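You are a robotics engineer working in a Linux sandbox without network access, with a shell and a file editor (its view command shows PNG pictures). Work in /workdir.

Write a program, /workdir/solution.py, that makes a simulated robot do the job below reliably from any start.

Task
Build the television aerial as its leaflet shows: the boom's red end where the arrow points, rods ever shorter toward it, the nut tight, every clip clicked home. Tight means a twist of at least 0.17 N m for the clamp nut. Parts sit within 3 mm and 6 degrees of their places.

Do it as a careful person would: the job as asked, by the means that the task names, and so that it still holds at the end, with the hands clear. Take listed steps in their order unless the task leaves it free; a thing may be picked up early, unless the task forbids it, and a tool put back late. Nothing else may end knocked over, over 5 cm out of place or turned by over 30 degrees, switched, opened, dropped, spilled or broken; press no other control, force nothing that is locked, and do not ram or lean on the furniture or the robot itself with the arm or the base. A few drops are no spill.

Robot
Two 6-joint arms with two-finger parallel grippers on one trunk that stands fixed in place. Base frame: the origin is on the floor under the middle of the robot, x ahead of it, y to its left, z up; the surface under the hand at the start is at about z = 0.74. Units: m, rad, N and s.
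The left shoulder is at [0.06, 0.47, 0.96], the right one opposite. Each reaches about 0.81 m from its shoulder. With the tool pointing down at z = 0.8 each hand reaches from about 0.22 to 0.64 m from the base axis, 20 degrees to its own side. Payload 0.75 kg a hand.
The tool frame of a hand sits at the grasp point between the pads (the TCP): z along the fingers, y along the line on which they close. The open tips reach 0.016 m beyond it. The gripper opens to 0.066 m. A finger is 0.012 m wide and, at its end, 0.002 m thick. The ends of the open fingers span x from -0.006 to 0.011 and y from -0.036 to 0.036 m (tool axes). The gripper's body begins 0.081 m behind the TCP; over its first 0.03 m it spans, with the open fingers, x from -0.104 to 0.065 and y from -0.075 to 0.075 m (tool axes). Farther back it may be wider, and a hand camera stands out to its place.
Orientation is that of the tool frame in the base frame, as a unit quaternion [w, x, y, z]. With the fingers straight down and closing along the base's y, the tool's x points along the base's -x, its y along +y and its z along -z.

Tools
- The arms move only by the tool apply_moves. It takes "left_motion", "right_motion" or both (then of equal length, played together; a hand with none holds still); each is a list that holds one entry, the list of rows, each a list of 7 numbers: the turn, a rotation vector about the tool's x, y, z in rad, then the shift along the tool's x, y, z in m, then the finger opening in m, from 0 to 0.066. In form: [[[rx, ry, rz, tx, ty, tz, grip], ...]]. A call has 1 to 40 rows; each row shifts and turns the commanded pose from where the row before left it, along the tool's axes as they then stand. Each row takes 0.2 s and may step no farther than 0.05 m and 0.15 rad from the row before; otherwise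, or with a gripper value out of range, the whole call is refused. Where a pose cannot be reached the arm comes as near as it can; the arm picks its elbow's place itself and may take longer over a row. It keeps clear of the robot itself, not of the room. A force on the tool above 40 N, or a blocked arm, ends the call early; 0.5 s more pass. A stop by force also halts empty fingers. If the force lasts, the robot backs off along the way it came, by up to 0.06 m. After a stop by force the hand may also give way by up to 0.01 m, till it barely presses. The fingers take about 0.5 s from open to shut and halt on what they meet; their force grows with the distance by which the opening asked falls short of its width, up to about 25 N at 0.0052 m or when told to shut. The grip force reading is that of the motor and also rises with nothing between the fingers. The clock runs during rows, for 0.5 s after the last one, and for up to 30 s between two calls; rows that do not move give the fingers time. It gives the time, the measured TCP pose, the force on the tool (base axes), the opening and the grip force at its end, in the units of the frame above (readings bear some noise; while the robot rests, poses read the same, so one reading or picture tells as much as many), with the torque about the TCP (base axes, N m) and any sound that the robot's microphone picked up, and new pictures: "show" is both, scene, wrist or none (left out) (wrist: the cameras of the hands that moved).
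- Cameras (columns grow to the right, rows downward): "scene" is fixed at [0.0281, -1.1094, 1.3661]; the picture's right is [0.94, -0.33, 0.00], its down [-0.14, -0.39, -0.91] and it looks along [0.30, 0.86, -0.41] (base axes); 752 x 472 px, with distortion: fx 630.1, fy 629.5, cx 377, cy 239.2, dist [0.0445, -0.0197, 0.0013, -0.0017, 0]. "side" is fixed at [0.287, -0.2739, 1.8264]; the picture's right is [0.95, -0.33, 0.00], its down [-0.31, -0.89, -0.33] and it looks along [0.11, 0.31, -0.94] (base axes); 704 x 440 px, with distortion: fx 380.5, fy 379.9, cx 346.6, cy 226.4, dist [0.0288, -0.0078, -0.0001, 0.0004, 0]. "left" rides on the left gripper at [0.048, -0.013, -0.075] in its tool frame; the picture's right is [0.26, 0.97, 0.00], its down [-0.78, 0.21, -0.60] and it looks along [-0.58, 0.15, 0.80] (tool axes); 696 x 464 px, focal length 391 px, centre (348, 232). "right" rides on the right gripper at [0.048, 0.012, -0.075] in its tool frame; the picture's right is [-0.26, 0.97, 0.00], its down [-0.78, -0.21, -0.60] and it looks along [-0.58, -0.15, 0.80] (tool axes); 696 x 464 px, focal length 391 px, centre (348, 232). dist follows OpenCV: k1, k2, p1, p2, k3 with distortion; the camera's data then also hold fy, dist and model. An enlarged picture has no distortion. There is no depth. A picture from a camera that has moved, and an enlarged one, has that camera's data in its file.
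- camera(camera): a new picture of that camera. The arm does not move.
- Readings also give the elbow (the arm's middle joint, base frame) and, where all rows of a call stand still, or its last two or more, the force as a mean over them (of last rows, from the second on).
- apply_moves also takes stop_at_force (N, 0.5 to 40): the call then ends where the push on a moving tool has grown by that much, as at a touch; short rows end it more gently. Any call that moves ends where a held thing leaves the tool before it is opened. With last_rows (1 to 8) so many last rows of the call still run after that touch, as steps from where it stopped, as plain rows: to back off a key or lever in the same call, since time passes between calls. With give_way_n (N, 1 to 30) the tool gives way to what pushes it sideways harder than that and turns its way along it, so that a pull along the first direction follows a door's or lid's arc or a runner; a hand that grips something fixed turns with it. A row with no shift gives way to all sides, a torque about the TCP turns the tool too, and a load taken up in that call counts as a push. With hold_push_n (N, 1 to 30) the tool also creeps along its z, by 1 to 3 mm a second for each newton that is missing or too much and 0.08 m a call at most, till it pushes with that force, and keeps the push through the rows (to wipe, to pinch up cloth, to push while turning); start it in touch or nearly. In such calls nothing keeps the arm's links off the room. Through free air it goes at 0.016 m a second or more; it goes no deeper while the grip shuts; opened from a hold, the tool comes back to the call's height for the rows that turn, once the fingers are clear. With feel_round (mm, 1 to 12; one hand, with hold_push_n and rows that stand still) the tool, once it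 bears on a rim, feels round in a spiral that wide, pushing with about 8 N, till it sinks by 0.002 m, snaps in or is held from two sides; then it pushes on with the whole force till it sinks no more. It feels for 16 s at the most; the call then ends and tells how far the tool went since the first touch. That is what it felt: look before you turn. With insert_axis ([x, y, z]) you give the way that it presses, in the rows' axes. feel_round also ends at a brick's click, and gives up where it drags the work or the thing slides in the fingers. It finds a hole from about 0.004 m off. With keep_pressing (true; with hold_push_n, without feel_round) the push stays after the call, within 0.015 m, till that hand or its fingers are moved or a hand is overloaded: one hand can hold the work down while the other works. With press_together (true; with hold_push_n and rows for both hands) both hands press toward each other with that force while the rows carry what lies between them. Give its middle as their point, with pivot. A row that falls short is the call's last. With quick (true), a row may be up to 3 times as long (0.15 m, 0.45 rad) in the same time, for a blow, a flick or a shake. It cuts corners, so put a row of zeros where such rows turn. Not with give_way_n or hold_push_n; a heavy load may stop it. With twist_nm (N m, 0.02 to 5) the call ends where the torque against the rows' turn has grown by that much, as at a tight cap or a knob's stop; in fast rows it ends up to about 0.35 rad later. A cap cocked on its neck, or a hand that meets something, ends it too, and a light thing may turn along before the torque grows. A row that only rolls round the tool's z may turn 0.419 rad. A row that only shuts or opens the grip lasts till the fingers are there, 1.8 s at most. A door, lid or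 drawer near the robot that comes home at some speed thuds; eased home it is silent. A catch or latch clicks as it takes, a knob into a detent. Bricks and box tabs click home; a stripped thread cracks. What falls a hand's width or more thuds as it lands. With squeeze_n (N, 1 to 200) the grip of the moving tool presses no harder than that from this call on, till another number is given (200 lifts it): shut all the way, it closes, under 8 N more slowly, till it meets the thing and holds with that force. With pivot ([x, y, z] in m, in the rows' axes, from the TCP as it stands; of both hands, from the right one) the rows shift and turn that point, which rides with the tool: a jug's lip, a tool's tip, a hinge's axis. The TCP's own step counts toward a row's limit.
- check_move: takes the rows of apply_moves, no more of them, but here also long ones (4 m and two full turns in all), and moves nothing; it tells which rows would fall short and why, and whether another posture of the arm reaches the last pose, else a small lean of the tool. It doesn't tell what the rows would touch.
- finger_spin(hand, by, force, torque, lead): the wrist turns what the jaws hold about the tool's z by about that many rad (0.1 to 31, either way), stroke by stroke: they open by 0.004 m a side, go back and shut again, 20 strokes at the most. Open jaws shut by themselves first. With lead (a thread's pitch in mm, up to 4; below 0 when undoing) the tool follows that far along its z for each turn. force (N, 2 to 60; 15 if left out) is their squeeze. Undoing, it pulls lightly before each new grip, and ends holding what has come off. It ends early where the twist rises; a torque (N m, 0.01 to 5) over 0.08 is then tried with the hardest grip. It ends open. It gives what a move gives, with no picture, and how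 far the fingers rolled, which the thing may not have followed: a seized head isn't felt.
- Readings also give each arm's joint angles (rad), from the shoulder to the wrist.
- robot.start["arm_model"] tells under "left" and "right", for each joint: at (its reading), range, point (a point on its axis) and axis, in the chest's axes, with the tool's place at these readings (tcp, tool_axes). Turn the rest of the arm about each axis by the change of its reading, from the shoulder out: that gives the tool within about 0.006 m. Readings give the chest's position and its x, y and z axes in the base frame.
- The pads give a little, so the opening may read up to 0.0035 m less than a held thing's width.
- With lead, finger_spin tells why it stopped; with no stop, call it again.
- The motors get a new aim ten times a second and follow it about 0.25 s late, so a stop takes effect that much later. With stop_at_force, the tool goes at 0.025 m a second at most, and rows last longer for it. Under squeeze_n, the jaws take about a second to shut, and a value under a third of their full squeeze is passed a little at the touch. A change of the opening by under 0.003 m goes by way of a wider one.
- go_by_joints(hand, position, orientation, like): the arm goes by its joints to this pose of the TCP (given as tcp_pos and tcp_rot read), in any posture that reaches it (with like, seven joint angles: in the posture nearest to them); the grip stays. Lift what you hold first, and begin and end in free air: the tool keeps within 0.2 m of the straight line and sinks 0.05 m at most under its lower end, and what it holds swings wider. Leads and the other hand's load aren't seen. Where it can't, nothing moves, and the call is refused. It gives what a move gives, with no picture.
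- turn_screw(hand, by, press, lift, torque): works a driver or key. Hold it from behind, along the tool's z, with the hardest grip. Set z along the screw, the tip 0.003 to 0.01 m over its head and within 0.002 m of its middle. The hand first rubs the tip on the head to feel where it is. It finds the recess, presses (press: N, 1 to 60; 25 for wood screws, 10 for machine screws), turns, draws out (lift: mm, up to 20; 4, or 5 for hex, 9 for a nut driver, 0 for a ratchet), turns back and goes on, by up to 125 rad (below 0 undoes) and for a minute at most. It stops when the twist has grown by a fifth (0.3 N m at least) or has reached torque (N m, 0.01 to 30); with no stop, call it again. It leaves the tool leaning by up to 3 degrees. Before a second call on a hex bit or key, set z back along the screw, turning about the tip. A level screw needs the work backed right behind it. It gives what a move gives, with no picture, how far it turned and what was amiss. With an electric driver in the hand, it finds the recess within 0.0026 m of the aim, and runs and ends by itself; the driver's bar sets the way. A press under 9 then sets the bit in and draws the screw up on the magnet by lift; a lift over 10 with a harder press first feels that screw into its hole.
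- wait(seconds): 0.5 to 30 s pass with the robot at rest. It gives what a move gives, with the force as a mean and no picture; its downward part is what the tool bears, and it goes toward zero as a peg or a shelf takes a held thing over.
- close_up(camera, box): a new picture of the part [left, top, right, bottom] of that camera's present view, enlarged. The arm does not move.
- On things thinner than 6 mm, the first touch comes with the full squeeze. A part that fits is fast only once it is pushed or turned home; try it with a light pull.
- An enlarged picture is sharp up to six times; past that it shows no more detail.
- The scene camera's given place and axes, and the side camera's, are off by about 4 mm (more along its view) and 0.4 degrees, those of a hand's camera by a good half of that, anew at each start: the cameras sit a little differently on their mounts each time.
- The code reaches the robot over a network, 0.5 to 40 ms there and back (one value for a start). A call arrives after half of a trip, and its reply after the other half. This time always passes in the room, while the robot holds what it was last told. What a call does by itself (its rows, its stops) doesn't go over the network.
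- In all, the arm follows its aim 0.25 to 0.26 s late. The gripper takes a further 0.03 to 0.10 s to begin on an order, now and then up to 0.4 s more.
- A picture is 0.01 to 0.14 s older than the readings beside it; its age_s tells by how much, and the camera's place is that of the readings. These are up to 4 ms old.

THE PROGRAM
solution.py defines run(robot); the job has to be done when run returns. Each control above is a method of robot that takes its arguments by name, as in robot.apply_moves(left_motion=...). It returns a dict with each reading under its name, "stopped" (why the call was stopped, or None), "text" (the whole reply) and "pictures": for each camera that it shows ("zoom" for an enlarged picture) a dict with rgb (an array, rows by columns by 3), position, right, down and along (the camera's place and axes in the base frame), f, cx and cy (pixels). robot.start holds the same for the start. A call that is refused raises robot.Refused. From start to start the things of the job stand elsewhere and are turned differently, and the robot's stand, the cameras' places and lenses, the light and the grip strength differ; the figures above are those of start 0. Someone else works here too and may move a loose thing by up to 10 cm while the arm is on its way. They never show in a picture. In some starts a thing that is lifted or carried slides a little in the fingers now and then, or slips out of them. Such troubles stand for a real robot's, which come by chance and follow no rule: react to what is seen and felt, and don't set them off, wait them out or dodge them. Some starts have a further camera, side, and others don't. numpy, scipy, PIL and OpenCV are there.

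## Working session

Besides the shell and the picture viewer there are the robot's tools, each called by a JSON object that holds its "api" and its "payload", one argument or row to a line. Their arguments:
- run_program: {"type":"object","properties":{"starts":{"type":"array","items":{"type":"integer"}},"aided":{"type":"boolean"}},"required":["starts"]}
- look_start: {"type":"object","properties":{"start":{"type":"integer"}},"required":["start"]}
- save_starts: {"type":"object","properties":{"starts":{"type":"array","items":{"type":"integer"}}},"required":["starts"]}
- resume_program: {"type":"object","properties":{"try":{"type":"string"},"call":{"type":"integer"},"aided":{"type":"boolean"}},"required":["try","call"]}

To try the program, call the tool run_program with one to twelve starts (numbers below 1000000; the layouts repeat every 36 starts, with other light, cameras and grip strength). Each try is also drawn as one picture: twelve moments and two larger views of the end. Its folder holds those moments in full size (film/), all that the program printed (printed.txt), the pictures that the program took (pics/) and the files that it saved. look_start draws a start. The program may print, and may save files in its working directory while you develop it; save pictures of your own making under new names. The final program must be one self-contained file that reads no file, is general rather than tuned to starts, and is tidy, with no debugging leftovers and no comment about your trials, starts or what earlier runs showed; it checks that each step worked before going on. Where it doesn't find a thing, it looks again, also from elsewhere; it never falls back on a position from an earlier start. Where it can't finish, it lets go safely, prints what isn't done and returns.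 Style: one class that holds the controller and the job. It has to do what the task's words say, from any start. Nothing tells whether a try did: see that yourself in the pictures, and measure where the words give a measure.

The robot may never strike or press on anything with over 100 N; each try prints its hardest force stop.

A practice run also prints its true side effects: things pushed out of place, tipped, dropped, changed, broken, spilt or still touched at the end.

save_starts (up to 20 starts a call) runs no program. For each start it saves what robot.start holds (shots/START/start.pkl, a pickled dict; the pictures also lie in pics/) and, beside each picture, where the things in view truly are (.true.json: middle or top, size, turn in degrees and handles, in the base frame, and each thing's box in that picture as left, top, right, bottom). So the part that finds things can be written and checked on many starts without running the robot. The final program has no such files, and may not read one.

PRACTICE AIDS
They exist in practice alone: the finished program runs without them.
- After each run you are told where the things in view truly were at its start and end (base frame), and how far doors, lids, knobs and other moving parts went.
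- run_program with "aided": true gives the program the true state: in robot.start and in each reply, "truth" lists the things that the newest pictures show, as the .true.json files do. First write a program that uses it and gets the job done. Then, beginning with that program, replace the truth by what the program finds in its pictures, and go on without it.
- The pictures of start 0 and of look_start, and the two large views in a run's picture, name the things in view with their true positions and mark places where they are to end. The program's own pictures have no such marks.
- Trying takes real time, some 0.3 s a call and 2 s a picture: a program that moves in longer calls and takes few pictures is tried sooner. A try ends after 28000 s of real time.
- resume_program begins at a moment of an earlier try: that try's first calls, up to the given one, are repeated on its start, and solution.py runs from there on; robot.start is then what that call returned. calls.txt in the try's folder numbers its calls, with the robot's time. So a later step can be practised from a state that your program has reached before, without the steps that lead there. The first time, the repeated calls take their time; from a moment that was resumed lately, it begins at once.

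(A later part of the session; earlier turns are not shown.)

```bash
cd /workdir; cat src/00_head.py; cat src/80_job.py; cat src/65_foot.py
```

```text
"""Builds the television aerial as its leaflet shows.

The arms calibrate themselves on a survey with the hand cameras. Each part is
then found by fitting a model of it to the pictures, gripped, measured again in
the fingers, steered to its seat by sight, pressed home and checked.
"""
import re
from functools import partial
from types import SimpleNamespace as Record

import cv2
import numpy as np
from scipy.sparse import csr_matrix
from scipy.spatial.transform import Rotation

MM = 0.001
X, Y, Z = np.eye(3)


# ---------------------------------------------------------------- geometry

def turn(vector):
    """Rotation matrix of a rotation vector."""
    return cv2.Rodrigues(np.asarray(vector, float))[0]


def turn_vector(matrix):
    return Rotation.from_matrix(matrix[:3, :3]).as_rotvec()


def frame(position=(0, 0, 0), axes=np.eye(3)):
    pose = np.eye(4)
    pose[:3, :3], pose[:3, 3] = axes, position
    return pose


def inverse(pose):
    return frame(-pose[:3, :3].T @ pose[:3, 3], pose[:3, :3].T)


def apply(pose, points):
    return np.asarray(points) @ pose[:3, :3].T + pose[:3, 3]


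def apply_each(poses, points):
    return points @ np.swapaxes(poses[..., :3, :3], -1, -2) + poses[..., None, :3, 3]


def shifted(pose, shift):
    return frame(pose[:3, 3] + shift, pose[:3, :3])


def nudged(pose, step):
    """The pose shifted by step[:3] and turned about its origin by step[3:]."""
    return frame(pose[:3, 3] + step[:3], turn(step[3:]) @ pose[:3, :3])


def difference(goal, pose):
    """The step that nudges the pose to the goal."""
    return np.r_[goal[:3, 3] - pose[:3, 3], turn_vector(goal[:3, :3] @ pose[:3, :3].T)]


def unit(vectors):
    return vectors / np.maximum(np.linalg.norm(vectors, axis=-1, keepdims=True), 1e-12)


def weight_of(shift, angle):
    """The weight of a pose that is known to within these spreads, each one number or three."""
    return np.diag(np.r_[np.broadcast_to(shift, 3), np.broadcast_to(angle, 3)] ** -2.0)


def weight_at(weight, pivot, pose):
    """A weight that is given in the pivot's frame, restated for steps that nudge the pose."""
    back = pivot[:3, :3].T
    lever = np.cross(np.eye(3), pivot[:3, 3] - pose[:3, 3]).T
    change = np.block([[back, back @ lever], [np.zeros((3, 3)), back]])
    return change.T @ weight @ change


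def heading(pose):
    return np.arctan2(pose[..., 1, 0] - pose[..., 0, 1], pose[..., 0, 0] + pose[..., 1, 1])


def tilt(pose):
    return np.arccos(np.clip(pose[..., 2, 2], -1, 1))


def upright(axis):
    """The turn that brings an axis upright."""
    across = np.cross(axis, Z) if axis[2] > -0.999 else Y
    return unit(across) * np.arccos(np.clip(axis[2], -1, 1))


def lean_of(pose):
    """The turn that would bring the pose's steepest axis upright."""
    steepest = np.argmax(np.abs(pose[2, :3]))
    return upright(pose[:3, steepest] * np.sign(pose[2, steepest]))


def wrap(angle):
    return (angle + np.pi) % (2 * np.pi) - np.pi


# --------------------------------------------------------------- the robot

HANDS = ("left", "right")
OPEN = 0.066
DOWN = np.diag([-1.0, 1.0, -1.0])
UPPER_ARM = np.array([0.05955, 0.0, 0.3])
FOREARM, WRIST = 0.3, 0.19974
# Near full stretch the friction of the joints reads as a great force, so the arm is kept short of it.
REACH = np.linalg.norm(UPPER_ARM) + FOREARM - 0.007
JOINT_SIGNS = {"left": np.array([-1, 1, 1, -1, 1, -1]), "right": np.ones(6)}
JOINT_LOW = np.array([-3.0, -1.75, 0.3, -1.5, 0.2, -2.98])
JOINT_HIGH = np.array([3.0, 1.21, 3.0, 1.5, 2.15, 2.98])
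STIFFNESS = np.array([43.0, 265.0, 227.0, 10.0, 37.0, 10.4])
# Spread of the calibration: joint zeros, camera shift, camera turn, joint flex.
CALIBRATION_SPREAD = np.array([0.016, 0.012, 0.012, 0.05, 0.03, 0.05]
                              + [0.0002] * 3 + [0.003] * 3 + [0.001, 0.002, 0.015, 0.015])
# How far a thing may seem shifted and turned in one view, as the arm is never quite where it reads.
VIEW_SLACK = np.array([0.0006] * 3 + [0.003] * 3)


def chain(joints):
    """The tool's pose from the shoulder, and a point and axis of every joint."""
    waist = turn(Z * joints[0])
    upper = waist @ turn(Y * joints[1])
    fore = upper @ turn(Y * joints[2])
    rolled = fore @ turn(Z * joints[3])
    tool = rolled @ turn(Y * joints[4]) @ turn(Z * joints[5])
    elbow = upper @ UPPER_ARM
    wrist = elbow + fore[:, 2] * FOREARM
    points = np.array([np.zeros(3), np.zeros(3), elbow, wrist, wrist, wrist])
    axes = np.array([Z, waist[:, 1], waist[:, 1], fore[:, 2], rolled[:, 1], tool[:, 2]])
    return frame(wrist + tool[:, 2] * WRIST, tool), points, axes


def jacobian(joints):
    tool, points, axes = chain(joints)
    return np.vstack([np.cross(axes, tool[:3, 3] - points).T, axes.T])


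def gravity_load(joints):
    """Rough torque of the arm's own weight on each joint."""
    tool, points, axes = chain(joints)
    masses = ((0.65 * points[2], 0.8, 2), ((points[2] + points[3]) / 2, 0.75, 3),
              (points[3] + 0.09 * tool[:3, 2], 0.85, 6))
    load = np.zeros(6)
    for centre, mass, count in masses:
        lever = centre - points[:count]
        load[:count] += 9.81 * mass * (lever[:, 0] * axes[:count, 1] - lever[:, 1] * axes[:count, 0])
    return load


def solve_joints(position, axes):
    """Elbow-up joint angles for tool poses from the shoulder, or as near as the arm gets."""
    wrist = position - axes[..., 2] * WRIST
    upper, offset = np.linalg.norm(UPPER_ARM), np.arctan2(UPPER_ARM[0], UPPER_ARM[2])
    distance = np.clip(np.linalg.norm(wrist, axis=-1), 0.05, REACH + 0.002)
    bend = np.arccos((distance ** 2 - upper ** 2 - FOREARM ** 2) / (2 * upper * FOREARM))
    waist = np.arctan2(wrist[..., 1], wrist[..., 0])
    shoulder = (np.arctan2(np.hypot(wrist[..., 0], wrist[..., 1]), wrist[..., 2]) - offset
                - np.arctan2(FOREARM * np.sin(bend), upper + FOREARM * np.cos(bend)))
    fore = Rotation.from_euler("ZY", np.stack([waist, shoulder + bend + offset], -1)).as_matrix()
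    rest = np.swapaxes(fore, -1, -2) @ axes
    return np.stack([waist, shoulder, bend + offset, np.arctan2(rest[..., 1, 2], rest[..., 0, 2]),
                     tilt(rest), np.arctan2(rest[..., 2, 1], -rest[..., 2, 0])], -1)


def dead_band(joints):
    """How far each motor's aim is from its joint while that turns backward, and forward."""
    load = abs(gravity_load(joints)[1])
    return np.array([[-2, -12 - 4.2 * load, -11, -2, -4, -2.5], [2, -0.8 * load, 0, 2, 2, 2]]) * 0.001

    # --------------------------------------------------------------- the job

    def let_go(self):
        """Puts back whatever is still held, and opens the hands."""
        for arm in self.arms.values():
            part = arm.held
            if part and arm.width < arm.grip.width - 0.005:
                arm.held, part.lost = None, True
            elif part and part.base is None:
                self.leave_foot(arm)
            elif part and part.fitting is not None:
                self.release(arm, push=2)
            elif part:
                self.carry(arm, shifted(part.source, 0.02 * Z))
                self.move(arm, shifted(part.source, -0.001 * Z) @ inverse(arm.hold), pace=0.004, touching=True)
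                self.release(arm)
                self.put(part, part.source)
                self.track(part, [self.step_back(arm)], 0.005)
            if arm.opening < 0.001:
                self.release(arm, arm.width + 0.02)

    def shift(self, part, plan):
        """Moves a part to another place on the bench."""
        self.say('shift', part.name, plan.arm.hand, plan.cost, plan.goal[:3, 3] * 1e3, heading(plan.goal) * 57.3)  #DEV
        if part.base is None:
            self.slide(part, plan)
        else:
            self.take(part, plan)
            self.set_down(plan.arm, plan.goal, plan.rest)
        part.spoiled.clear()

    def install(self, part):
        """Takes a part to its seat, or one step toward it."""
        if part.pose is None:
            self.search(part)
        mover, plan = self.route(part)
        if plan.rest is None:
            self.say('seat', part.name, plan.arm.hand, plan.cost, (plan.goal @ plan.grip.tool)[:3, 2] * 100)  #DEV
            self.seat(part, plan)
        else:
            self.shift(mover, plan)

    def undone(self):
        """What is left to do, in the order of the leaflet: for each item, its words and the means to it."""
        items = [("putting the foot in place", self.set_foot)] * (not self.sited)
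        items += [("pressing home a clip that popped out", self.press_clips)] * (self.clicks < len(self.clips()))
        for part in self.parts.values():
            if part.base and (part.fitting is None or part.lost):
                items.append((f"fitting the {part.name}", partial(self.install, part)))
            if part.name == "nut" and not self.tight:
                items.append(("tightening the nut", self.tighten))
        return items

    def set_foot(self):
        """One step toward having the foot at a clear site."""
        step = self.foot_step()
        self.sited = step is None
        if step:
            self.shift(*step)

    def advance(self):
        """Puts right what the last step left amiss, and takes the next one."""
        self.let_go()
        for part in self.parts.values():
            if part.lost:
                self.search(part)
        self.clicks = min(self.clicks, len(self.clips()))
        for _, step in self.undone()[:1]:
            step()

    def attempt(self, step, tries):
        """Tries a step until it goes through without trouble; says whether it did."""
        for _ in range(tries):
            try:
                step()
                self.save()  #DEV
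                return True
            except (RuntimeError, self.robot.Refused) as trouble:
                print("Trouble:", trouble)
                self.say('TROUBLE', trouble)  #DEV
                self.save()  #DEV
        return False

    def withdraw(self):
        self.let_go()
        for arm in self.arms.values():
            self.park(arm)

    def build(self):
        """Does the whole job, and says what could not be done."""
        if self.attempt(self.look_over, 2):
            for _ in range(STEPS):
                if not (self.undone() and self.attempt(self.advance, TRIES)):
                    break
        self.attempt(self.withdraw, 3)
        undone = [words for words, _ in self.undone()]
        print("Not done: " + ", ".join(undone) if undone else "The aerial is built.")

    # ------------------------------------------------------- placing the foot

    def foot_gaps(self, poses, thing):
        """How far the foot's plate is from a thing, at each of these level poses."""
        points = apply(thing.pose, thing.shape.skin[::len(thing.shape.skin) // 200 + 1])
        places = poses[..., 0, 3] + 1j * poses[..., 1, 3]
        local = np.complex64(points[:, 0] + 1j * points[:, 1] - places[..., None])
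        local *= np.exp(-1j * heading(poses))[..., None]
        length, width, _ = self.parts["foot"].shape.high
        return np.maximum(np.abs(local.real) - length, np.abs(local.imag) - width).min(-1)

    def in_the_way(self, paths, thing, margin):
        """Whether the foot closes in on a thing along each of these paths."""
        gaps = self.foot_gaps(paths, thing)
        return gaps.min(-1) < np.minimum(margin, gaps[..., 0] - 0.002)

    def site_costs(self, poses, margin):
        """How poor a site to build at each pose of the foot is.

        The arrow points left, and the foot is as far left as the right hand still gets over knob and nut."""
        spans = np.linalg.norm((poses @ self.parts["knob"].seat)[:, :2, 3] - self.arms["right"].shoulder[:2], axis=1)
        costs = ((np.maximum(spans - 0.55, 0) / 0.015) ** 2 + (wrap(heading(poses) - 1.53) / 0.15) ** 2
                 - 30 * poses[:, 1, 3] + 20 * poses[:, 0, 3])
        for fixture in self.fixtures.values():
            costs += 1000 * np.maximum(margin - self.foot_gaps(poses, fixture), 0)
        return costs

    def sites(self):
        """The good sites to build at, the best first, and their costs."""
        poses = spread_over(np.arange(0.39, 0.54, 0.005), np.arange(-0.16, 0.02, 0.01), np.radians((80, 85, 90, 95)))
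        poses[:, 2, 3] = self.table
        costs = self.site_costs(poses, 0.014)
        order = np.argsort(costs)[:(costs < costs.min() + 1.2).sum()]
        return poses[order], costs[order]

    def next_leg(self, sites, site_costs, stuck):
        """The best slide of the foot to one of the sites, or to where that is easier from, if any."""
        foot = self.parts["foot"]
        goals = spread_over(np.arange(0.42, 0.57, 0.02), np.arange(-0.15, 0.16, 0.03) + self.station / 2,
                            [*np.radians(np.arange(0, 360, 15)), heading(foot.pose)])
        yaws = np.abs(wrap(heading(goals) - heading(sites[0])))
        spun = np.stack([goals @ frame(axes=turn(Z * angle)) for angle in np.radians(range(0, 180, 30))], 1)
        hemmed = np.any([self.foot_gaps(spun, fixture).min(1) < 0.008 for fixture in self.fixtures.values()], 0)
        distances = np.linalg.norm(goals[:, :2, 3] - sites[0, :2, 3], axis=1)
        costs = np.r_[site_costs - site_costs[0], 14 + 8 * yaws + 40 * distances + 10 * hemmed * (yaws > 0.3)]
        goals = np.concatenate([sites, goals])
        goals[:, 2, 3] = foot.pose[2, 3]
        for thing in (*self.fixtures.values(), *stuck):
            clear = ~self.in_the_way(glide(foot.pose, goals), thing, 0.008)
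            goals, costs = goals[clear], costs[clear]
        paths = glide(foot.pose, goals)
        costs[np.abs(goals - foot.pose).max((1, 2)) < 0.03] += 10
        for part in self.loose_parts():
            costs += 2 * self.in_the_way(paths, part, 0.01)
        grips = self.pickups(foot)
        return self.cheapest(foot, grips, goals, grips.cost + self.strain(paths[:, 1:], grips).max(1) + costs[:, None])

    def loose_parts(self):
        """The parts that lie on the bench, the largest first."""
        parts = [part for part in self.parts.values() if part.base and part.pose is not None and part.fitting is None]
        return sorted(parts, key=lambda part: -part.shape.radius)

    def keep_out(self, part, site, swept):
        """Where a part should not lie: in the foot's way, or under what will have been built when its turn comes."""
        earlier = list(self.parts.values())[:list(self.parts).index(part.name)]
        future = {other.name: self.home(other, site) for other in earlier}
        built = self.relief([(other.shape, future[other.name]) for other in earlier])
        return Record(floor=widened(swept, 0.008), air=widened(built, 0.035) > 0, future=future)

    def foot_step(self):
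        """The next step in bringing the foot to a site and clearing that: a part and its plan, or none when done."""
        foot, (sites, costs), stuck = self.parts["foot"], self.sites(), []
        there = self.site_costs(foot.pose[None], 0.0)[0] < costs[0] + 2.5
        while True:
            leg = None if there else self.next_leg(sites, costs, stuck)
            if not (leg or there):
                raise RuntimeError("the foot cannot be drawn to where the arms can build on it")
            path = glide(foot.pose, (leg.goal if leg else foot.pose)[None])[0]
            site = path[-1] if self.site_costs(path[-1:], 0.0)[0] < costs[0] + 2.5 else sites[0]
            swept = self.relief([(foot.shape, pose) for pose in (*path, *glide(path[-1], site[None])[0])])
            for part in self.loose_parts():
                blocks, keep_out = leg and self.in_the_way(path, part, 0.01), self.keep_out(part, site, swept)
                needs_cradle = part.name == "boom" and tilt(part.pose) > 0.8
                if blocks or needs_cradle or keep_out.air[cells_of(apply(part.pose, part.shape.centre))]:
                    self.level(part)
                    plan = self.stage(part, self.seats(part, site), keep_out)
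                    if plan:
                        return part, plan
                    if blocks:
                        stuck.append(part)
                        break
            else:
                return (foot, leg) if leg else None
```

```bash
cd /workdir; cat src/60_plan.py; cat tq.py; cat exp/devbase.py; cat rep.sh
```

```text
    # ------------------------------------------------- what is where, and room

    def put(self, part, pose):
        """Notes where a part is, and with it all that is fitted to it."""
        part.pose = pose
        for other in self.parts.values():
            if other.base == part.name and other.fitting is not None:
                self.put(other, pose @ other.fitting)

    def family(self, part):
        """A part and all that is fitted to it."""
        return [part] + [member for other in self.parts.values()
                         if other.base == part.name and other.fitting is not None for member in self.family(other)]

    def whole_shape(self, part):
        family = self.family(part)
        if len(family) == 1:
            return part.shape
        return shape_of(*[moved(piece, inverse(part.pose) @ member.pose) for member in family for piece in member.pieces])

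    def bodies(self, *without):
        """The shape and pose of each thing that has been found, but for these. The fixtures may be grazed."""
        names = [part.name for part in without]
        return [(thing.shape, shifted(thing.pose, -Z * GRAZE * (thing.name in self.fixtures)))
                for thing in (*self.parts.values(), *self.fixtures.values())
                if thing.pose is not None and thing.name not in names]

    def top(self, *without):
        """The height of the highest thing on the bench, but for these."""
        return max([self.table + 0.09] + [apply(pose, shape.skin)[:, 2].max() for shape, pose in self.bodies(*without)])

    def relief(self, bodies):
        """The height of these bodies over each cell of the bench."""
        heights = np.zeros(BENCH.shape[:2], np.float32)
        solids = [apply(pose, corners) for shape, pose in bodies for corners in shape.corners]
        for corners in sorted(solids, key=lambda corners: corners[:, 2].max()):
            outline = cv2.convexHull(np.int32(np.column_stack(cells_of(corners)[::-1])))
            cv2.fillConvexPoly(heights, outline, max(corners[:, 2].max() - self.table, MM))
        return heights

    def floors(self, points, margin):
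        """The least and the greatest height of the floor within a margin of each point."""
        floor = self.relief([(fixture.shape, fixture.pose) for fixture in self.fixtures.values()])
        return -widened(-floor, margin)[cells_of(points)], widened(floor, margin)[cells_of(points)]

    def home(self, part, site):
        """The pose of a part in the finished aerial, with the foot at a site."""
        if part.base is None:
            return site
        return self.home(self.parts[part.base], site) @ (part.seat if part.fitting is None else part.fitting)

    def seats(self, part, site):
        """All the poses at which a part is home."""
        return np.array([self.home(part, site) @ frame(axes=turn(Z * angle)) for angle in part.turns])

    def hand_gap(self, tool, opening, bodies):
        """The least distance of the hand from these bodies, up to a limit."""
        hand, gap = [*self.fingers(tool, opening), (PALM, tool)], 0.012
        for shape, pose in hand:
            for body in bodies:
                apart = np.linalg.norm(apply(pose, shape.centre) - apply(body[1], body[0].centre))
                if apart < shape.radius + body[0].radius:
                    gap = gap_between((shape, pose), body, gap)
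        return gap

    def way_in(self, tool, opening, bodies):
        """The least distance of the hand from these bodies and from the bench, as it comes in to a pose."""
        fingers, palm = lowest_of_hand(tool, opening)
        gap = min(fingers + GRAZE - self.table, palm - self.table)
        for back, width in ((0, opening), (0.012, opening), (0.03, opening), (HOVER, OPEN)):
            if gap > 0:
                gap = min(gap, self.hand_gap(tool @ frame(-Z * back), width, bodies))
        return gap

    # -------------------------------------------------------------- planning

    def strain(self, poses, grips):
        """How awkward it is to hold a part at each pose with each grip; infinite where that cannot be done."""
        arms, tools = list(self.arms.values()), poses[..., None, :, :] @ grips.tool
        positions = tools[..., :3, 3] - np.array([arm.shoulder for arm in arms])[grips.hand]
        spare = REACH - np.linalg.norm(positions - tools[..., :3, 2] * WRIST + 0.03 * Z, axis=-1)
        lean, costs = np.pi - tilt(tools), np.full(tools.shape[:-2], np.inf)
        chosen = np.nonzero((spare > 0.008) & (lean < 1.25))
        if len(chosen[0]):
            zeros = np.array([arm.calibration[:6] for arm in arms])[grips.hand[chosen[-1]]]
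            joints = wrap(solve_joints(positions[chosen], tools[chosen][:, :3, :3]) - zeros)
            room = np.minimum(joints - JOINT_LOW, JOINT_HIGH - joints).min(1)
            fingers, palm = lowest_of_hand(tools[chosen], grips.width[chosen[-1]] + 0.006)
            cost = (lean[chosen] / 0.45) ** 2 + 2 * np.exp(-spare[chosen] / 0.02) + 3 * np.exp(-np.abs(room) / 0.07)
            costs[chosen] = np.where((room > 0.04) & (np.minimum(fingers + GRAZE, palm) > self.table), cost, np.inf)
        return costs

    @staticmethod
    def cheap_grips(grips, costs, count=None):
        """The cheapest of these grips that have a finite cost, with that cost."""
        order = np.argsort(costs)[:count]
        return pick(Record(**{**vars(grips), "cost": costs}), order[np.isfinite(costs[order])])

    def pickups(self, part):
        """The grips with which the arms can reach a part where it is. Those that have failed cost more."""
        grips = part.grips
        costs = grips.cost + self.strain(part.pose, grips)
        for grip in part.spoiled:
            costs += 1.5 * (grips.hand == grip.hand) * (np.abs(grips.tool - grip.tool).max((1, 2)) < 0.3)
        return self.cheap_grips(grips, costs)

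    @staticmethod
    def crowding(gap):
        return 3 * np.exp(-gap / 0.002) if gap > 0 else np.inf

    def best_opening(self, tool, width, others):
        """What the lack of room costs the hand around a thing of this width, and the opening that suits best."""
        return min((self.crowding(self.way_in(tool, width + spare, others)) + cost, width + spare)
                   for spare, cost in ((0.018, 0), (0.012, 0.3), (0.007, 1)))

    def approach(self, part, grip, others):
        """What the lack of room costs when a part is gripped where it is, and the best opening to come in with."""
        tool, own = part.pose @ grip.tool, [(member.shape, member.pose) for member in self.family(part)]
        if min(self.hand_gap(tool, grip.width + 0.004, own),
               self.hand_gap(tool, grip.width - 0.002, others) + 0.001) < 0:
            return np.inf, OPEN
        cost, opening = self.best_opening(tool, grip.width, others)
        gap = self.hand_gap(tool, OPEN, [(SURROUNDINGS, frame([0, self.station, self.table]))])
        return cost + 300 * max(0.01 - gap, 0), opening

    def cheapest(self, part, grips, goals, costs, further=None):
        """The best grip and goal for which the hand is clear at both ends, given their other costs, if any.

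        What a goal costs beyond that may be told by a function of its number."""
        others, best, openings, beyond = self.bodies(*self.family(part)), None, {}, set()
        for count in range(300 if costs.size else 0):
            row, column = np.unravel_index(costs.argmin(), costs.shape)
            if costs[row, column] + 0.3 + 0.02 * count + 0.05 * len(beyond) ** 2 >= (best.cost if best else np.inf):
                break
            grip = pick(grips, column)
            if column not in openings:
                cost, openings[column] = self.approach(part, grip, others)
                costs[:, column] += cost
                continue
            cost = self.crowding(self.way_in(goals[row] @ grip.tool, grip.width + 0.006, others))
            if further and row not in beyond and cost < np.inf:
                beyond.add(row)
                more = further(row)
                costs[np.linalg.norm(goals[:, :3, 3] - goals[row, :3, 3], axis=1) < 0.03] += 0.2 * np.clip(more, 0, 10)
                costs[row] += more
            cost, costs[row, column] = cost + costs[row, column], np.inf
            if cost < (best.cost if best else np.inf):
                best = Record(cost=cost, arm=self.arms[HANDS[grip.hand]], grip=grip, opening=openings[column],
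                              goal=goals[row], rest=None, number=row)
        return best

    def plan(self, part, seats):
        """The best way to take a part straight to one of its seats, if any."""
        grips = self.pickups(part)
        grips = pick(grips, grips.seats)
        return self.cheapest(part, grips, seats, grips.cost + 2 * self.strain(seats, grips))

    def plan_in_place(self, part):
        """The best way to grip a part where it is, if any."""
        grips = self.pickups(part)
        return self.cheapest(part, grips, part.pose[None], grips.cost[None].copy())

    @staticmethod
    def standing(part, axes, tip=np.zeros(3)):
        """The pose of a part that stands at the origin with these axes, or is tipped from there over an edge."""
        points = part.shape.skin @ axes.T
        edge = points[(points @ turn(tip)[2]).argmin()]
        return frame(edge * [1, 1, 0] - turn(tip) @ edge, turn(tip) @ axes)

    def places(self, part, rest, keep_out):
        """Free spots with a level floor for a part at rest, and a cost for how hemmed in each is."""
        points = apply(rest, part.shape.skin[::len(part.shape.skin) // 150 + 1])
        if part.name == "boom":
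            spots = self.fixtures["cradle"].pose @ spread_over([0], np.arange(-3, 4) * 0.025, (-np.pi / 2, np.pi / 2))
            spots[:, 2, 3] += FLOORS[-1]
        else:
            spots = self.fixtures["cradle"].pose @ spread_over(
                np.arange(-3, 14) * 0.025, np.arange(-18, 19) * 0.025, np.radians(np.arange(0, 360, 30)))
            (low, high), base = self.floors(apply_each(spots, points), 0.01), points[:, 2] < 0.003
            level = high[:, base].max(1)
            spots[:, 2, 3] += level
            spots = spots[(low[:, base].min(1) > level - MM) & ((high - points[:, 2]).max(1) < level + MM)]
        taken = self.relief(self.bodies(*self.family(part), *self.fixtures.values()))
        if keep_out:
            taken, spots = taken + keep_out.floor, spots[~keep_out.air[cells_of(spots[:, :3, 3])]]
        taken += (BENCH[..., 0] < 0.25) | (BENCH[..., 0] > 0.635) | (np.abs(BENCH[..., 1] - self.station) > 0.46)
        room = cv2.distanceTransform(np.uint8(taken == 0), cv2.DIST_L2, 5) * CELL
        gaps = room[cells_of(apply_each(spots, points))].min(1)
        spots, gaps = spots[gaps > 0.008], gaps[gaps > 0.008]
        return spots, 2 * np.exp(-gaps / 0.012) + 2 * np.exp(-room[cells_of(spots[:, :3, 3])] / 0.025)

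    def prospects(self, part, poses, seats, bodies):
        """A hopeful guess at what it costs to bring a part from each of these poses to its seat."""
        grips = pick(part.grips, part.grips.seats)
        costs = grips.cost + 2 * self.strain(seats, grips)
        for column in np.argsort(costs.min(0))[:80]:
            tool, width = seats[costs[:, column].argmin()] @ grips.tool[column], grips.width[column]
            costs[:, column] += self.crowding(self.way_in(tool, width + 0.006, bodies)) - 100
        grips = self.cheap_grips(grips, np.where(costs.min(0) < 0, costs.min(0) + 100, np.inf), 24)
        direct = (grips.cost + self.strain(poses, grips)).min(1, initial=np.inf)
        return np.minimum(direct, self.detour(poses, seats))

    @staticmethod
    def detour(poses, seats):
        """A guess at the cost of a part that will have to be set down once more on its way."""
        return 22 + 10 * tilt(poses) + 30 * np.linalg.norm(poses[..., :2, 3] - seats[0, :2, 3], axis=-1)

    def outlook(self, part, seats, supposed):
        """What it would cost to bring a part to its seat, if the parts were at the poses supposed."""
        actual = {name: self.parts[name].pose for name in supposed}
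        for name, pose in supposed.items():
            self.parts[name].pose = pose
        plan, cost = self.plan(part, seats), self.detour(part.pose, seats)
        if not plan:
            in_place = self.plan_in_place(part)
            cost += in_place.cost if in_place else np.inf
        for name, pose in actual.items():
            self.parts[name].pose = pose
        return min(plan.cost, cost) if plan else cost

    def stage(self, part, seats, keep_out=None):
        """The best way to set a part down where it can be taken to its seat from, if any.

        It can be kept out of cells on the floor and in the air, and be placed with a view to the future."""
        grips, plans = self.pickups(part), []
        lying = turn(lean_of(part.pose)) @ part.pose[:3, :3]
        future = keep_out.future if keep_out else {}
        others = [] if keep_out else self.bodies(*self.family(part))

        def further(row):
            return self.outlook(part, seats, {**future, part.name: rests[row]}) - hopes[row]

        for axes in (np.eye(3), lying)[:1 + (lying[2, 2] < 0.5)]:
            rest = self.standing(part, axes)
            spots, crowded = self.places(part, rest, keep_out)
            if not len(spots):
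                continue
            rests = spots @ rest
            hopes = self.prospects(part, rests, seats, others)
            for tip in [np.zeros(3), *(part.tips if axes[2, 2] > lying[2, 2] + 0.5 else ())]:
                held = self.standing(part, axes, tip)
                lean = np.pi - tilt(held @ grips.tool)
                fingers, palm = lowest_of_hand(held @ grips.tool, grips.width + 0.006)
                usable = (lean < 1.25) & (np.minimum(fingers + GRAZE, palm) > self.table - spots[:, 2, 3].max())
                some = pick(grips, np.argsort(np.where(usable, grips.cost + (lean / 0.45) ** 2, np.inf))[:min(usable.sum(), 60)])
                costs = some.cost + self.strain(spots @ held, some) + (hopes + crowded + 50 * tip @ tip)[:, None]
                if costs.min(initial=np.inf) < min([plan.cost for plan in plans], default=np.inf):
                    plan = self.cheapest(part, some, spots @ held, costs, further)
                    if plan:
                        plan.rest = rests[plan.number]
                        plans.append(plan)
        return min(plans, key=lambda plan: plan.cost, default=None)

    def level(self, part):
        """Makes a part's height agree with the floor that it lies on."""
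        points = apply(part.pose, part.shape.skin)
        most, least = (points[:, 2] - self.table - self.floors(points, 0.004)).min(1)
        excess = np.clip(0, least, most)
        self.put(part, shifted(part.pose, -Z * excess * (abs(excess) < 0.009)))

    def make_room(self, part):
        """A loose part that hems this one in, and the plan that moves it away."""
        site, around = self.parts["foot"].pose, widened(self.relief([(part.shape, part.pose)]), 0.05)
        gaps = {other.name: gap_between((part.shape, part.pose), (other.shape, other.pose), 0.05)
                for other in self.loose_parts() if other is not part}
        for other in (self.parts[name] for name in sorted(gaps, key=gaps.get) if gaps[name] < 0.05):
            self.level(other)
            plan = self.stage(other, self.seats(other, site), self.keep_out(other, site, around))
            if plan:
                return other, plan
        part.lost = True
        raise RuntimeError(f"no arm can get at the {part.name}")

    def route(self, part):
        """The next step toward a part's seat, as the part to move and its plan.

        It goes straight there if that is easy enough, else to a better place on the bench."""
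        self.level(part)
        seats = self.seats(part, self.parts["foot"].pose)
        direct = self.plan(part, seats)
        if direct and direct.cost < 12:
            return part, direct
        staged = self.stage(part, seats)
        if direct and not (staged and staged.cost + 6 < direct.cost):
            return part, direct
        return (part, staged) if staged else self.make_room(part)
from off import *
import re
def rows(run,a,b):
    for l in open(run+'/readings.txt'):
        c=int(l.split()[0][1:])
        if a<=c<=b:
            g=[np.array(x.split(),float) for x in re.findall(r'\[([^\]]*)\]',l)]; q=np.radians(g[3]); J=jacobian(q)
            tau=J.T@np.r_[g[1],g[2]/100]; print(c,l.split()[2],'z',g[0][2],'tau',tau,'per N',J[2]*1,'q',g[3])
rows(sys.argv[1],int(sys.argv[2]),int(sys.argv[3]))
import fcntl, gc, ctypes, resource, pickle, time, os, traceback
np.set_printoptions(precision=1, suppress=True, linewidth=220)
MUTABLE = ('pose', 'fitting', 'source', 'lost', 'spoiled', 'mirages')
MAXT, MAXREAL = 6, 3600
class Enough(Exception): pass
class Dev(AerialBuilder):
    def __init__(self, robot, state=None):
        self.logf = open('log.txt', 'w'); self.nview = 0; self.t0 = time.time(); self.truth = {}; self.nfit = 0; self.restored = state is not None
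        for d in ('views', 'fits', 'states'): os.makedirs(d, exist_ok=True)
        if state is None: return super().__init__(robot)
        self.robot = robot; self.sited, self.sound, self.pop_place, self.clicks = False, None, np.zeros(3), 0; self.parts = make_parts()
        S = pickle.load(open(state, 'rb')); self.fixtures = make_fixtures()
        for n, d in S.pop('parts').items(): vars(self.parts[n]).update(d)
        for n, p in S.pop('fixtures').items(): self.fixtures[n].pose = p
        vars(self).update(S)
        for a in self.arms.values(): a.held = self.parts[a.held] if a.held else None
        self.read(robot.start)
    def calibrate(self, views):
        self.lock = open('/tmp/aerial_lock%d' % (os.getpid() // 3 % 2), 'a'); fcntl.flock(self.lock, fcntl.LOCK_EX)
        super().calibrate(views)
    def look_over(self):
        if not self.restored:
            try: super().look_over()
            finally: self.found = None; gc.collect(); ctypes.CDLL('libc.so.6').malloc_trim(0); self.lock.close()
            self.say('MISSING', [n for n, p in self.parts.items() if p.pose is None])
    def save(self, tag=''):
        S = {k: getattr(self, k) for k in ('table', 'station', 'tight', 'sited', 'sound', 'pop_place', 'clicks')}
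        S['arms'] = {h: Record(**{**vars(a), 'held': a.held.name if a.held else None}) for h, a in self.arms.items()}
        S['parts'] = {n: {k: getattr(p, k) for k in MUTABLE} for n, p in self.parts.items()}
        S['fixtures'] = {n: f.pose for n, f in self.fixtures.items()}
        pickle.dump(S, open('states/%d.pkl' % self.robot._n, 'wb')); pickle.dump(S, open('state.pkl', 'wb')); self.say('SAVED', tag, 'real', int(time.time() - self.t0), 'cpu', int(time.process_time()), 'MB', resource.getrusage(0).ru_maxrss // 1024)
    def seat(self, part, plan):
        super().seat(part, plan); self.say('DONE', part.name)
    troubles = 0
    def say(self, *a):
        self.say0(*a)
        if a[0] == 'TROUBLE': self.troubles += 1
        if a[0] == 'SAVED' and a[1] != 'end' and (self.troubles >= MAXT or time.time() - self.t0 > MAXREAL): raise Enough()
    def say0(self, *a):
        print('[%s c%d]' % (self.reply.get('time_s'), self.robot._n), *[('%.3g' % x if isinstance(x, float) else x) for x in a], file=self.logf, flush=True)
    def fit(self, shape, pose, views, weight, around=(), reaches=(9, 5, 3), slack=VIEW_SLACK):
        found = super().fit(shape, pose, views, weight, around, reaches, slack)
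        found.last = (pose, [getattr(v, 'n', -1) for v in views], weight, reaches, slack)
        return found
    def note(self, what, part, found, step):
        pickle.dump((what, part.name, {n: (p.pose, p.fitting) for n, p in self.parts.items()}, found.last, found), open('fits/%d.pkl' % self.nfit, 'wb'))
        self.say(' f%d' % self.nfit, what, part.name, 'v', found.last[1][-2:], '%.2f of %d' % (found.met[-1] / (found.shown[-1] + 8) if what != 'find' else found.score, found.shown[-1]), step * 1e3); self.nfit += 1
    def read(self, reply):
        super().read(reply)
        with open('readings.txt', 'a') as f:
            for h, a in self.arms.items():
                if not a.parked: print('c%d' % self.robot._n, reply['time_s'], h[0], a.tool[:3, 3] * 1e3, 'F', np.array(reply[h + '_ft_force']), 'T', np.array(reply[h + '_wrist_torque']) * 100, 'q', np.degrees(a.joints), 'w %.1f %.0f' % (a.width * 1e3, reply[h + '_finger_force']), file=f)
        for t in reply.get('truth', []): self.truth[t['name']] = t
        extra = [l for l in reply['text'].split('\n') if not l.startswith(('left_', 'right_', 'time_s', 'chest', 'stops so far')) and 'joints allow' not in l]
        if extra or reply['stopped']: self.say('   ROBOT', extra or reply['stopped'])
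    def view_of(self, arm, picture):
        v = super().view_of(arm, picture); v.n = self.nview; self.nview += 1
        cv2.imwrite('views/%03d.png' % v.n, v.rgb[..., ::-1], [cv2.IMWRITE_PNG_COMPRESSION, 1])
        pickle.dump(dict(hand=arm.hand, joints=v.joints, width=v.width, f=v.f, centre=v.centre, call=self.robot._n), open('views/%03d.pkl' % v.n, 'wb'))
        return v
def at(x, y, z, d): return frame([x, y, z], turn(Z * np.radians(d)))
def whole(robot, state=None):
    B = Dev(robot, state)
    try: B.build()
    except Enough: print('ABORT')
    except Exception: B.say(traceback.format_exc()); print('CRASH')
    B.save('end'); print('troubles', B.troubles)
#!/bin/bash
# rep.sh RUN : short report of a batch
for d in runs/$1_*; do echo "== $d $(tail -1 $d/log.txt | cut -c1-70) done:$(grep -c DONE $d/log.txt) sights:$(grep -c sight $d/log.txt)"; grep "TROUBLE\|pop\|thud\|crack\|press\|Error\|MISSING \['\|stopped\|torques" $d/log.txt | grep -v "torque grew" | cut -c1-150 | head -${2:-12}; done
```

```bash
cd /workdir; ls runs/036_start6; head -c 1500 runs/036_start6/calls.txt; grep -n "orange" runs/036_start6/log.txt | head -80
```

```text
calls.txt
film
film.png
fits
log.txt
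pics
printed.txt
readings.txt
solution.py
state.pkl
states
views
1 2.9 s apply_moves
2 4.9 s apply_moves
3 8.5 s apply_moves
4 11.1 s apply_moves
5 13.9 s apply_moves
6 16.4 s apply_moves
7 19.8 s apply_moves
8 22.4 s apply_moves
9 24.2 s apply_moves
10 27.8 s apply_moves
11 30.4 s apply_moves
12 33.3 s apply_moves
13 35.8 s apply_moves
14 39.5 s apply_moves
15 71.8 s apply_moves
16 76.3 s apply_moves
17 77.7 s apply_moves
18 79.4 s apply_moves
19 81.0 s apply_moves
20 82.1 s apply_moves
21 83.6 s apply_moves
22 89.2 s apply_moves
23 90.2 s apply_moves
24 91.4 s apply_moves
25 92.7 s apply_moves
26 93.8 s apply_moves
27 95.2 s apply_moves
28 96.1 s apply_moves
29 99.4 s apply_moves
30 100.8 s apply_moves
31 102.7 s apply_moves
32 103.9 s apply_moves
33 105.4 s apply_moves
34 110.4 s apply_moves
35 111.3 s apply_moves
36 112.5 s apply_moves
37 113.8 s apply_moves
38 115.1 s apply_moves
39 116.5 s apply_moves
40 117.4 s apply_moves
41 126.6 s apply_moves
42 128.2 s apply_moves
43 130.2 s apply_moves
44 131.3 s apply_moves
45 139.8 s apply_moves
46 142.6 s apply_moves
47 143.9 s apply_moves
48 145.2 s apply_moves
49 147.0 s apply_moves
50 148.3 s apply_moves
51 149.4 s apply_moves
52 152.9 s apply_moves
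53 154.2 s apply_moves
54 156.2 s apply_moves
55 157.7 s apply_moves
56 159.4 s apply_moves
57 160.6 s apply_moves
58 162.1 s apply_moves
59 167.7 s apply_moves
60 167.7 s camera
61 168.9 s apply_moves
62 168.9 s camera
63 169.7 s apply_moves
64 169.7 s camera
65 172.1 s apply_moves
66 172.2 s camera
67 173.0 s apply_moves
68 173.7 s apply_mov20:[39.5 c15]  f16 find orange director v [0, 16] 0.55 of 77 [0.]
320:[784.0 c317] seat orange director left 8.19 [ 50.3  -4.8 -86.3]
321:[793.4 c319]  f166 track orange director v [124] 0.41 of 158 [-0.   0.   0.5  0.4 -0.6  1.2]
322:[795.0 c320]  f167 track orange director v [124, 125] 0.46 of 205 [-0.3 -0.4 -0.2  2.8 -0.4 -4.6]
324:[798.5 c322] gripped orange director 10.6 12 33.2
326:[800.2 c323]  f168 hold orange director v [126] 0.63 of 214 [ -0.5   0.4   0.2  -3.3 -11.2  -3.4]
327:[810.6 c326]  f169 hold orange director v [127] 0.64 of 212 [ 0.1 -0.2 -0.3  4.2  5.4 -2.8]
329:[810.6 c326] sight orange director [ 2.5 -2.4 31.8  5.5 11.5  0.7]
330:[812.0 c328]  f171 hold orange director v [128] 0.66 of 212 [ 0.  -0.  -0.  -0.2  0.2  0.1]
332:[812.0 c328] sight orange director [ 1.8 -0.9 16.8 -0.1  2.  -2.9]
333:[813.6 c330]  f173 hold orange director v [129] 0.66 of 214 [-0.  -0.   0.   0.7 -0.2  0.4]
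335:[813.6 c330] sight orange director [-0.4 -1.7 12.2 -4.   6.7 -2.8]
336:[815.0 c332]  f175 hold orange director v [130] 0.67 of 212 [ 0.   0.  -0.  -0.8 -0.3 -0.5]
338:[815.0 c332] sight orange director [ 0.8 -1.1 10.4 -1.6 -2.  -3.8]
339:[817.1 c334]  f177 hold orange director v [131] 0.68 of 213 [ 0.   0.  -0.  -0.4  0.6 -0.7]
341:[817.1 c334] sight orange director [ 0.4 -0.4  1.7  2.4 -1.8  0.6]
342:[818.8 c336]  f179 hold orange director v [132] 0.68 of 214 [ 0.  -0.  -0.   0.   0.2  0.2]
344:[818.8 c336] sight orange director [ 0.7 -0.4  0.2 -8.3 -7.2  5.3]
345:[820.5 c338]  f181 hold orange director v [133] 0.68 of 213 [ 0.  -0.  -0.  -0.3 -0.1 -0.5]
347:[820.5 c338] sight orange director [ 0.6 -0.4 -0.  -7.2 -8.   8. ]
348:[822.4 c340]  f183 hold orange director v [134] 0.68 of 213 [-0.  -0.   0.   2.  -0.1  1.4]
350:[822.4 c340] sight orange director [  0.5  -0.5  -0.1 -13.5  -9.5   9.7]
351:[824.3 c342]  f185 hold orange director v [135] 0.67 of 212 [ 0.   0.  -0.  -0.4 -0.1 -0.2]
353:[824.3 c342] sight orange director [  0.6  -0.6  -0.2 -25.4 -19.1  10.8]
354:[826.2 c344]  f187 hold orange director v [136] 0.67 of 211 [ 0.  -0.   0.   0.1  1.1 -0.3]
356:[826.2 c344] sight orange director [  0.3  -0.7   0.5 -41.2 -33.5  17.6]
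357:[828.2 c346]  f189 hold orange director v [137] 0.67 of 211 [-0.  -0.   0.1  1.1 -0.4  0.9]
359:[828.2 c346] sight orange director [  0.3  -0.8   0.3 -48.8 -36.4  17.8]
360:[831.8 c349]  f191 hold orange director v [138] 0.66 of 214 [ 0.   0.  -0.  -2.6  0.3 -2.2]
362:[831.8 c349] sight orange director [ -1.   -0.1  19.    0.1 -15.5   3.6]
363:[834.9 c351]  f193 hold orange director v [139] 0.68 of 211 [-0.  -0.   0.   1.8  0.3  1.4]
365:[834.9 c351] sight orange director [  2.4   0.2   6.1   6.1 -10.7  -1.8]
366:[837.9 c354]  f195 hold orange director v [140] 0.67 of 213 [ 0.   0.1 -0.  -2.  -0.1 -1.4]
368:[837.9 c354] sight orange director [ -0.2   1.8  19.4   3.2 -11.6  -3.2]
369:[839.2 c356]  f197 hold orange director v [141] 0.67 of 212 [ 0.  -0.  -0.   1.1  0.5  0.8]
371:[839.2 c356] sight orange director [-1.8  0.9 14.3 -0.6  5.7  4. ]
372:[840.7 c358]  f199 hold orange director v [142] 0.68 of 214 [-0.  -0.   0.   0.7 -0.9  0. ]
374:[840.7 c358] sight orange director [-1.7 -0.7  9.2 -6.  13.2  4.9]
375:[842.8 c360]  f201 hold orange director v [143] 0.68 of 213 [ 0.1  0.  -0.  -1.2  1.5 -0.9]
377:[842.8 c360] sight orange director [0.2 0.2 0.7 9.  2.6 2.5]
378:[845.5 c362]  f203 hold orange director v [144] 0.70 of 210 [-0.  -0.   0.   1.4 -1.2  1.2]
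380:[845.5 c362] sight orange director [ 0.4  0.1  0.3 -3.   0.7  0.1]
381:[847.4 c364]  f205 hold orange director v [145] 0.69 of 211 [ 0.   0.  -0.  -0.1  0.4 -0.3]
383:[847.4 c364] sight orange director [ 0.4  0.1  0.5 -7.8 -3.3  5.3]
384:[849.3 c366]  f207 hold orange director v [146] 0.69 of 212 [-0.  -0.   0.   0.4 -0.3  0.4]
386:[849.3 c366] sight orange director [  0.4  -0.    0.4 -17.8 -14.7  15. ]
387:[851.3 c368]  f209 hold orange director v [147] 0.67 of 213 [-0.   0.   0.  -0.  -0.5 -0.1]
389:[851.3 c368] sight orange director [  0.3  -0.3   0.5 -27.2 -17.9  15.6]
390:[853.2 c370]  f211 hold orange director v [148] 0.67 of 212 [ 0.  -0.  -0.   0.5 -0.6 -0. ]
392:[853.2 c370] sight orange director [  0.3  -0.6   0.5 -40.8 -26.5  22.3]
393:[855.1 c372]  f213 hold orange director v [149] 0.67 of 210 [ 0.   0.   0.  -1.2  1.5 -0.2]
395:[855.1 c372] sight orange director [  0.3  -0.7   0.5 -47.2 -33.4  26.5]
396:[858.5 c375]  f215 hold orange director v [150] 0.66 of 212 [ 0.   0.  -0.  -0.5  0.5 -0.3]
398:[858.5 c375] sight orange director [  2.1   0.4  16.4   3.2 -11.1 -11.7]
399:[860.1 c377]  f217 hold orange director v [151] 0.67 of 212 [-0.  -0.   0.   0.4 -0.4  0.2]
401:[860.1 c377] sight orange director [-0.1 -0.2 15.1  1.3 -5.7 -0.2]
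402:[863.0 c379]  f219 hold orange director v [152] 0.69 of 213 [-0.   0.   0.   0.2 -0.2  0. ]
404:[863.0 c379] sight orange director [-0.1 -0.1  1.1  0.6  5.9  0.3]
405:[864.9 c381]  f221 hold orange director v [153] 0.68 of 214 [ 0.  -0.  -0.  -0.1  0.2 -0.3]
407:[864.9 c381] sight orange director [ 0.4 -0.   1.  -5.2  6.5  4.7]
408:[866.8 c383]  f223 hold orange director v [154] 0.69 of 211 [0.  0.  0.  0.5 0.1 0.6]
410:[866.8 c383] sight orange director [  0.4  -0.1   0.7 -10.    0.3   3.8]
411:[868.7 c385]  f225 hold orange director v [155] 0.68 of 213 [-0.   0.  -0.  -0.6 -0.3 -0.6]
413:[868.7 c385] sight orange director [  0.3  -0.5   0.7 -20.8  -7.5  10.3]
414:[870.6 c387]  f227 hold orange director v [156] 0.67 of 213 [ 0.   0.  -0.  -0.9 -0.2 -0.6]
416:[870.6 c387] sight orange director [  0.2  -0.6   0.7 -28.6 -11.8  13.1]
417:[872.6 c389]  f229 hold orange director v [157] 0.67 of 212 [ 0.  -0.  -0.   0.5  1.1  0.6]
419:[872.6 c389] sight orange director [  0.2  -0.7   0.7 -41.8 -19.8  19.9]
420:[874.6 c391]  f231 hold orange director v [158] 0.67 of 211 [ 0.   0.   0.  -0.9  1.2 -0.6]
422:[874.6 c391] sight orange director [  0.1  -0.8   0.8 -48.6 -31.6  19.3]
423:[878.4 c394]  f233 hold orange director v [159] 0.66 of 213 [-0.  -0.   0.   1.7 -1.3  1.3]
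425:[878.4 c394] sight orange director [-0.8 -0.4 16.8  2.9 -3.  -2.7]
426:[881.3 c396]  f235 hold orange director v [160] 0.68 of 214 [-0.   0.   0.  -1.3  0.1 -0.8]
428:[881.3 c396] sight orange director [ 0.   0.1  2.9  3.3  7.9 -1.5]
429:[883.3 c398]  f237 hold orange director v [161] 0.69 of 213 [ 0.  -0.  -0.1  0.1  0.7 -0.3]
431:[883.3 c398] sight orange director [-0.1 -0.5  1.1 -4.1  4.   5.7]
432:[885.2 c400]  f239 hold orange director v [162] 0.67 of 213 [-0.   0.   0.  -0.4 -0.7 -0.1]
434:[885.2 c400] sight orange director [ -0.   -0.5   0.8 -10.   -4.5  11.5]
435:[887.2 c402]  f241 hold orange director v [163] 0.69 of 213 [ 0.1 -0.  -0.   1.   1.2  0.5]
437:[887.2 c402] sight orange director [ -0.1  -0.6   0.9 -20.   -6.   13.3]
```

```bash
cd /workdir; ls exp tmp | head -100
```

```text
exp:
devbase.py
e1.py
e2.py
e3.py
e4.py
e5.py
e6.py
e7.py
e8.py
e9.py
full.py
res.py
sv.py

tmp:
T0.pkl
a.txt
b.txt
cad_balun board.pkl
cad_boomL.pkl
cad_bracket.pkl
cad_clamp nut.pkl
cad_dipole cover.pkl
cad_dipole.pkl
cad_foot.pkl
cad_gain knob.pkl
cad_red.pkl
cad_reflector.pkl
cad_washer.pkl
dbg.py
e.py
e12.npy
e17.npy
e6.npy
e9.npy
found1.pkl
found10.pkl
found11.pkl
found12.pkl
found13.pkl
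found14.pkl
found15.pkl
found16.pkl
found17.pkl
found18.pkl
found19.pkl
found2.pkl
found3.pkl
found4.pkl
found5.pkl
found6.pkl
found7.pkl
found8.pkl
found9.pkl
fx.py
ll.png
lr.png
m.png
m2.png
p1.txt
p2.txt
plan1.png
plan10.png
plan11.png
plan12.png
plan13.png
plan14.png
plan15.png
plan16.png
plan17.png
plan18.png
plan19.png
plan2.png
plan3.png
plan4.png
plan5.png
plan6.png
plan7.png
plan8.png
plan9.png
resume.txt
src_1800
src_2040
t.py
why.py
z.png
```

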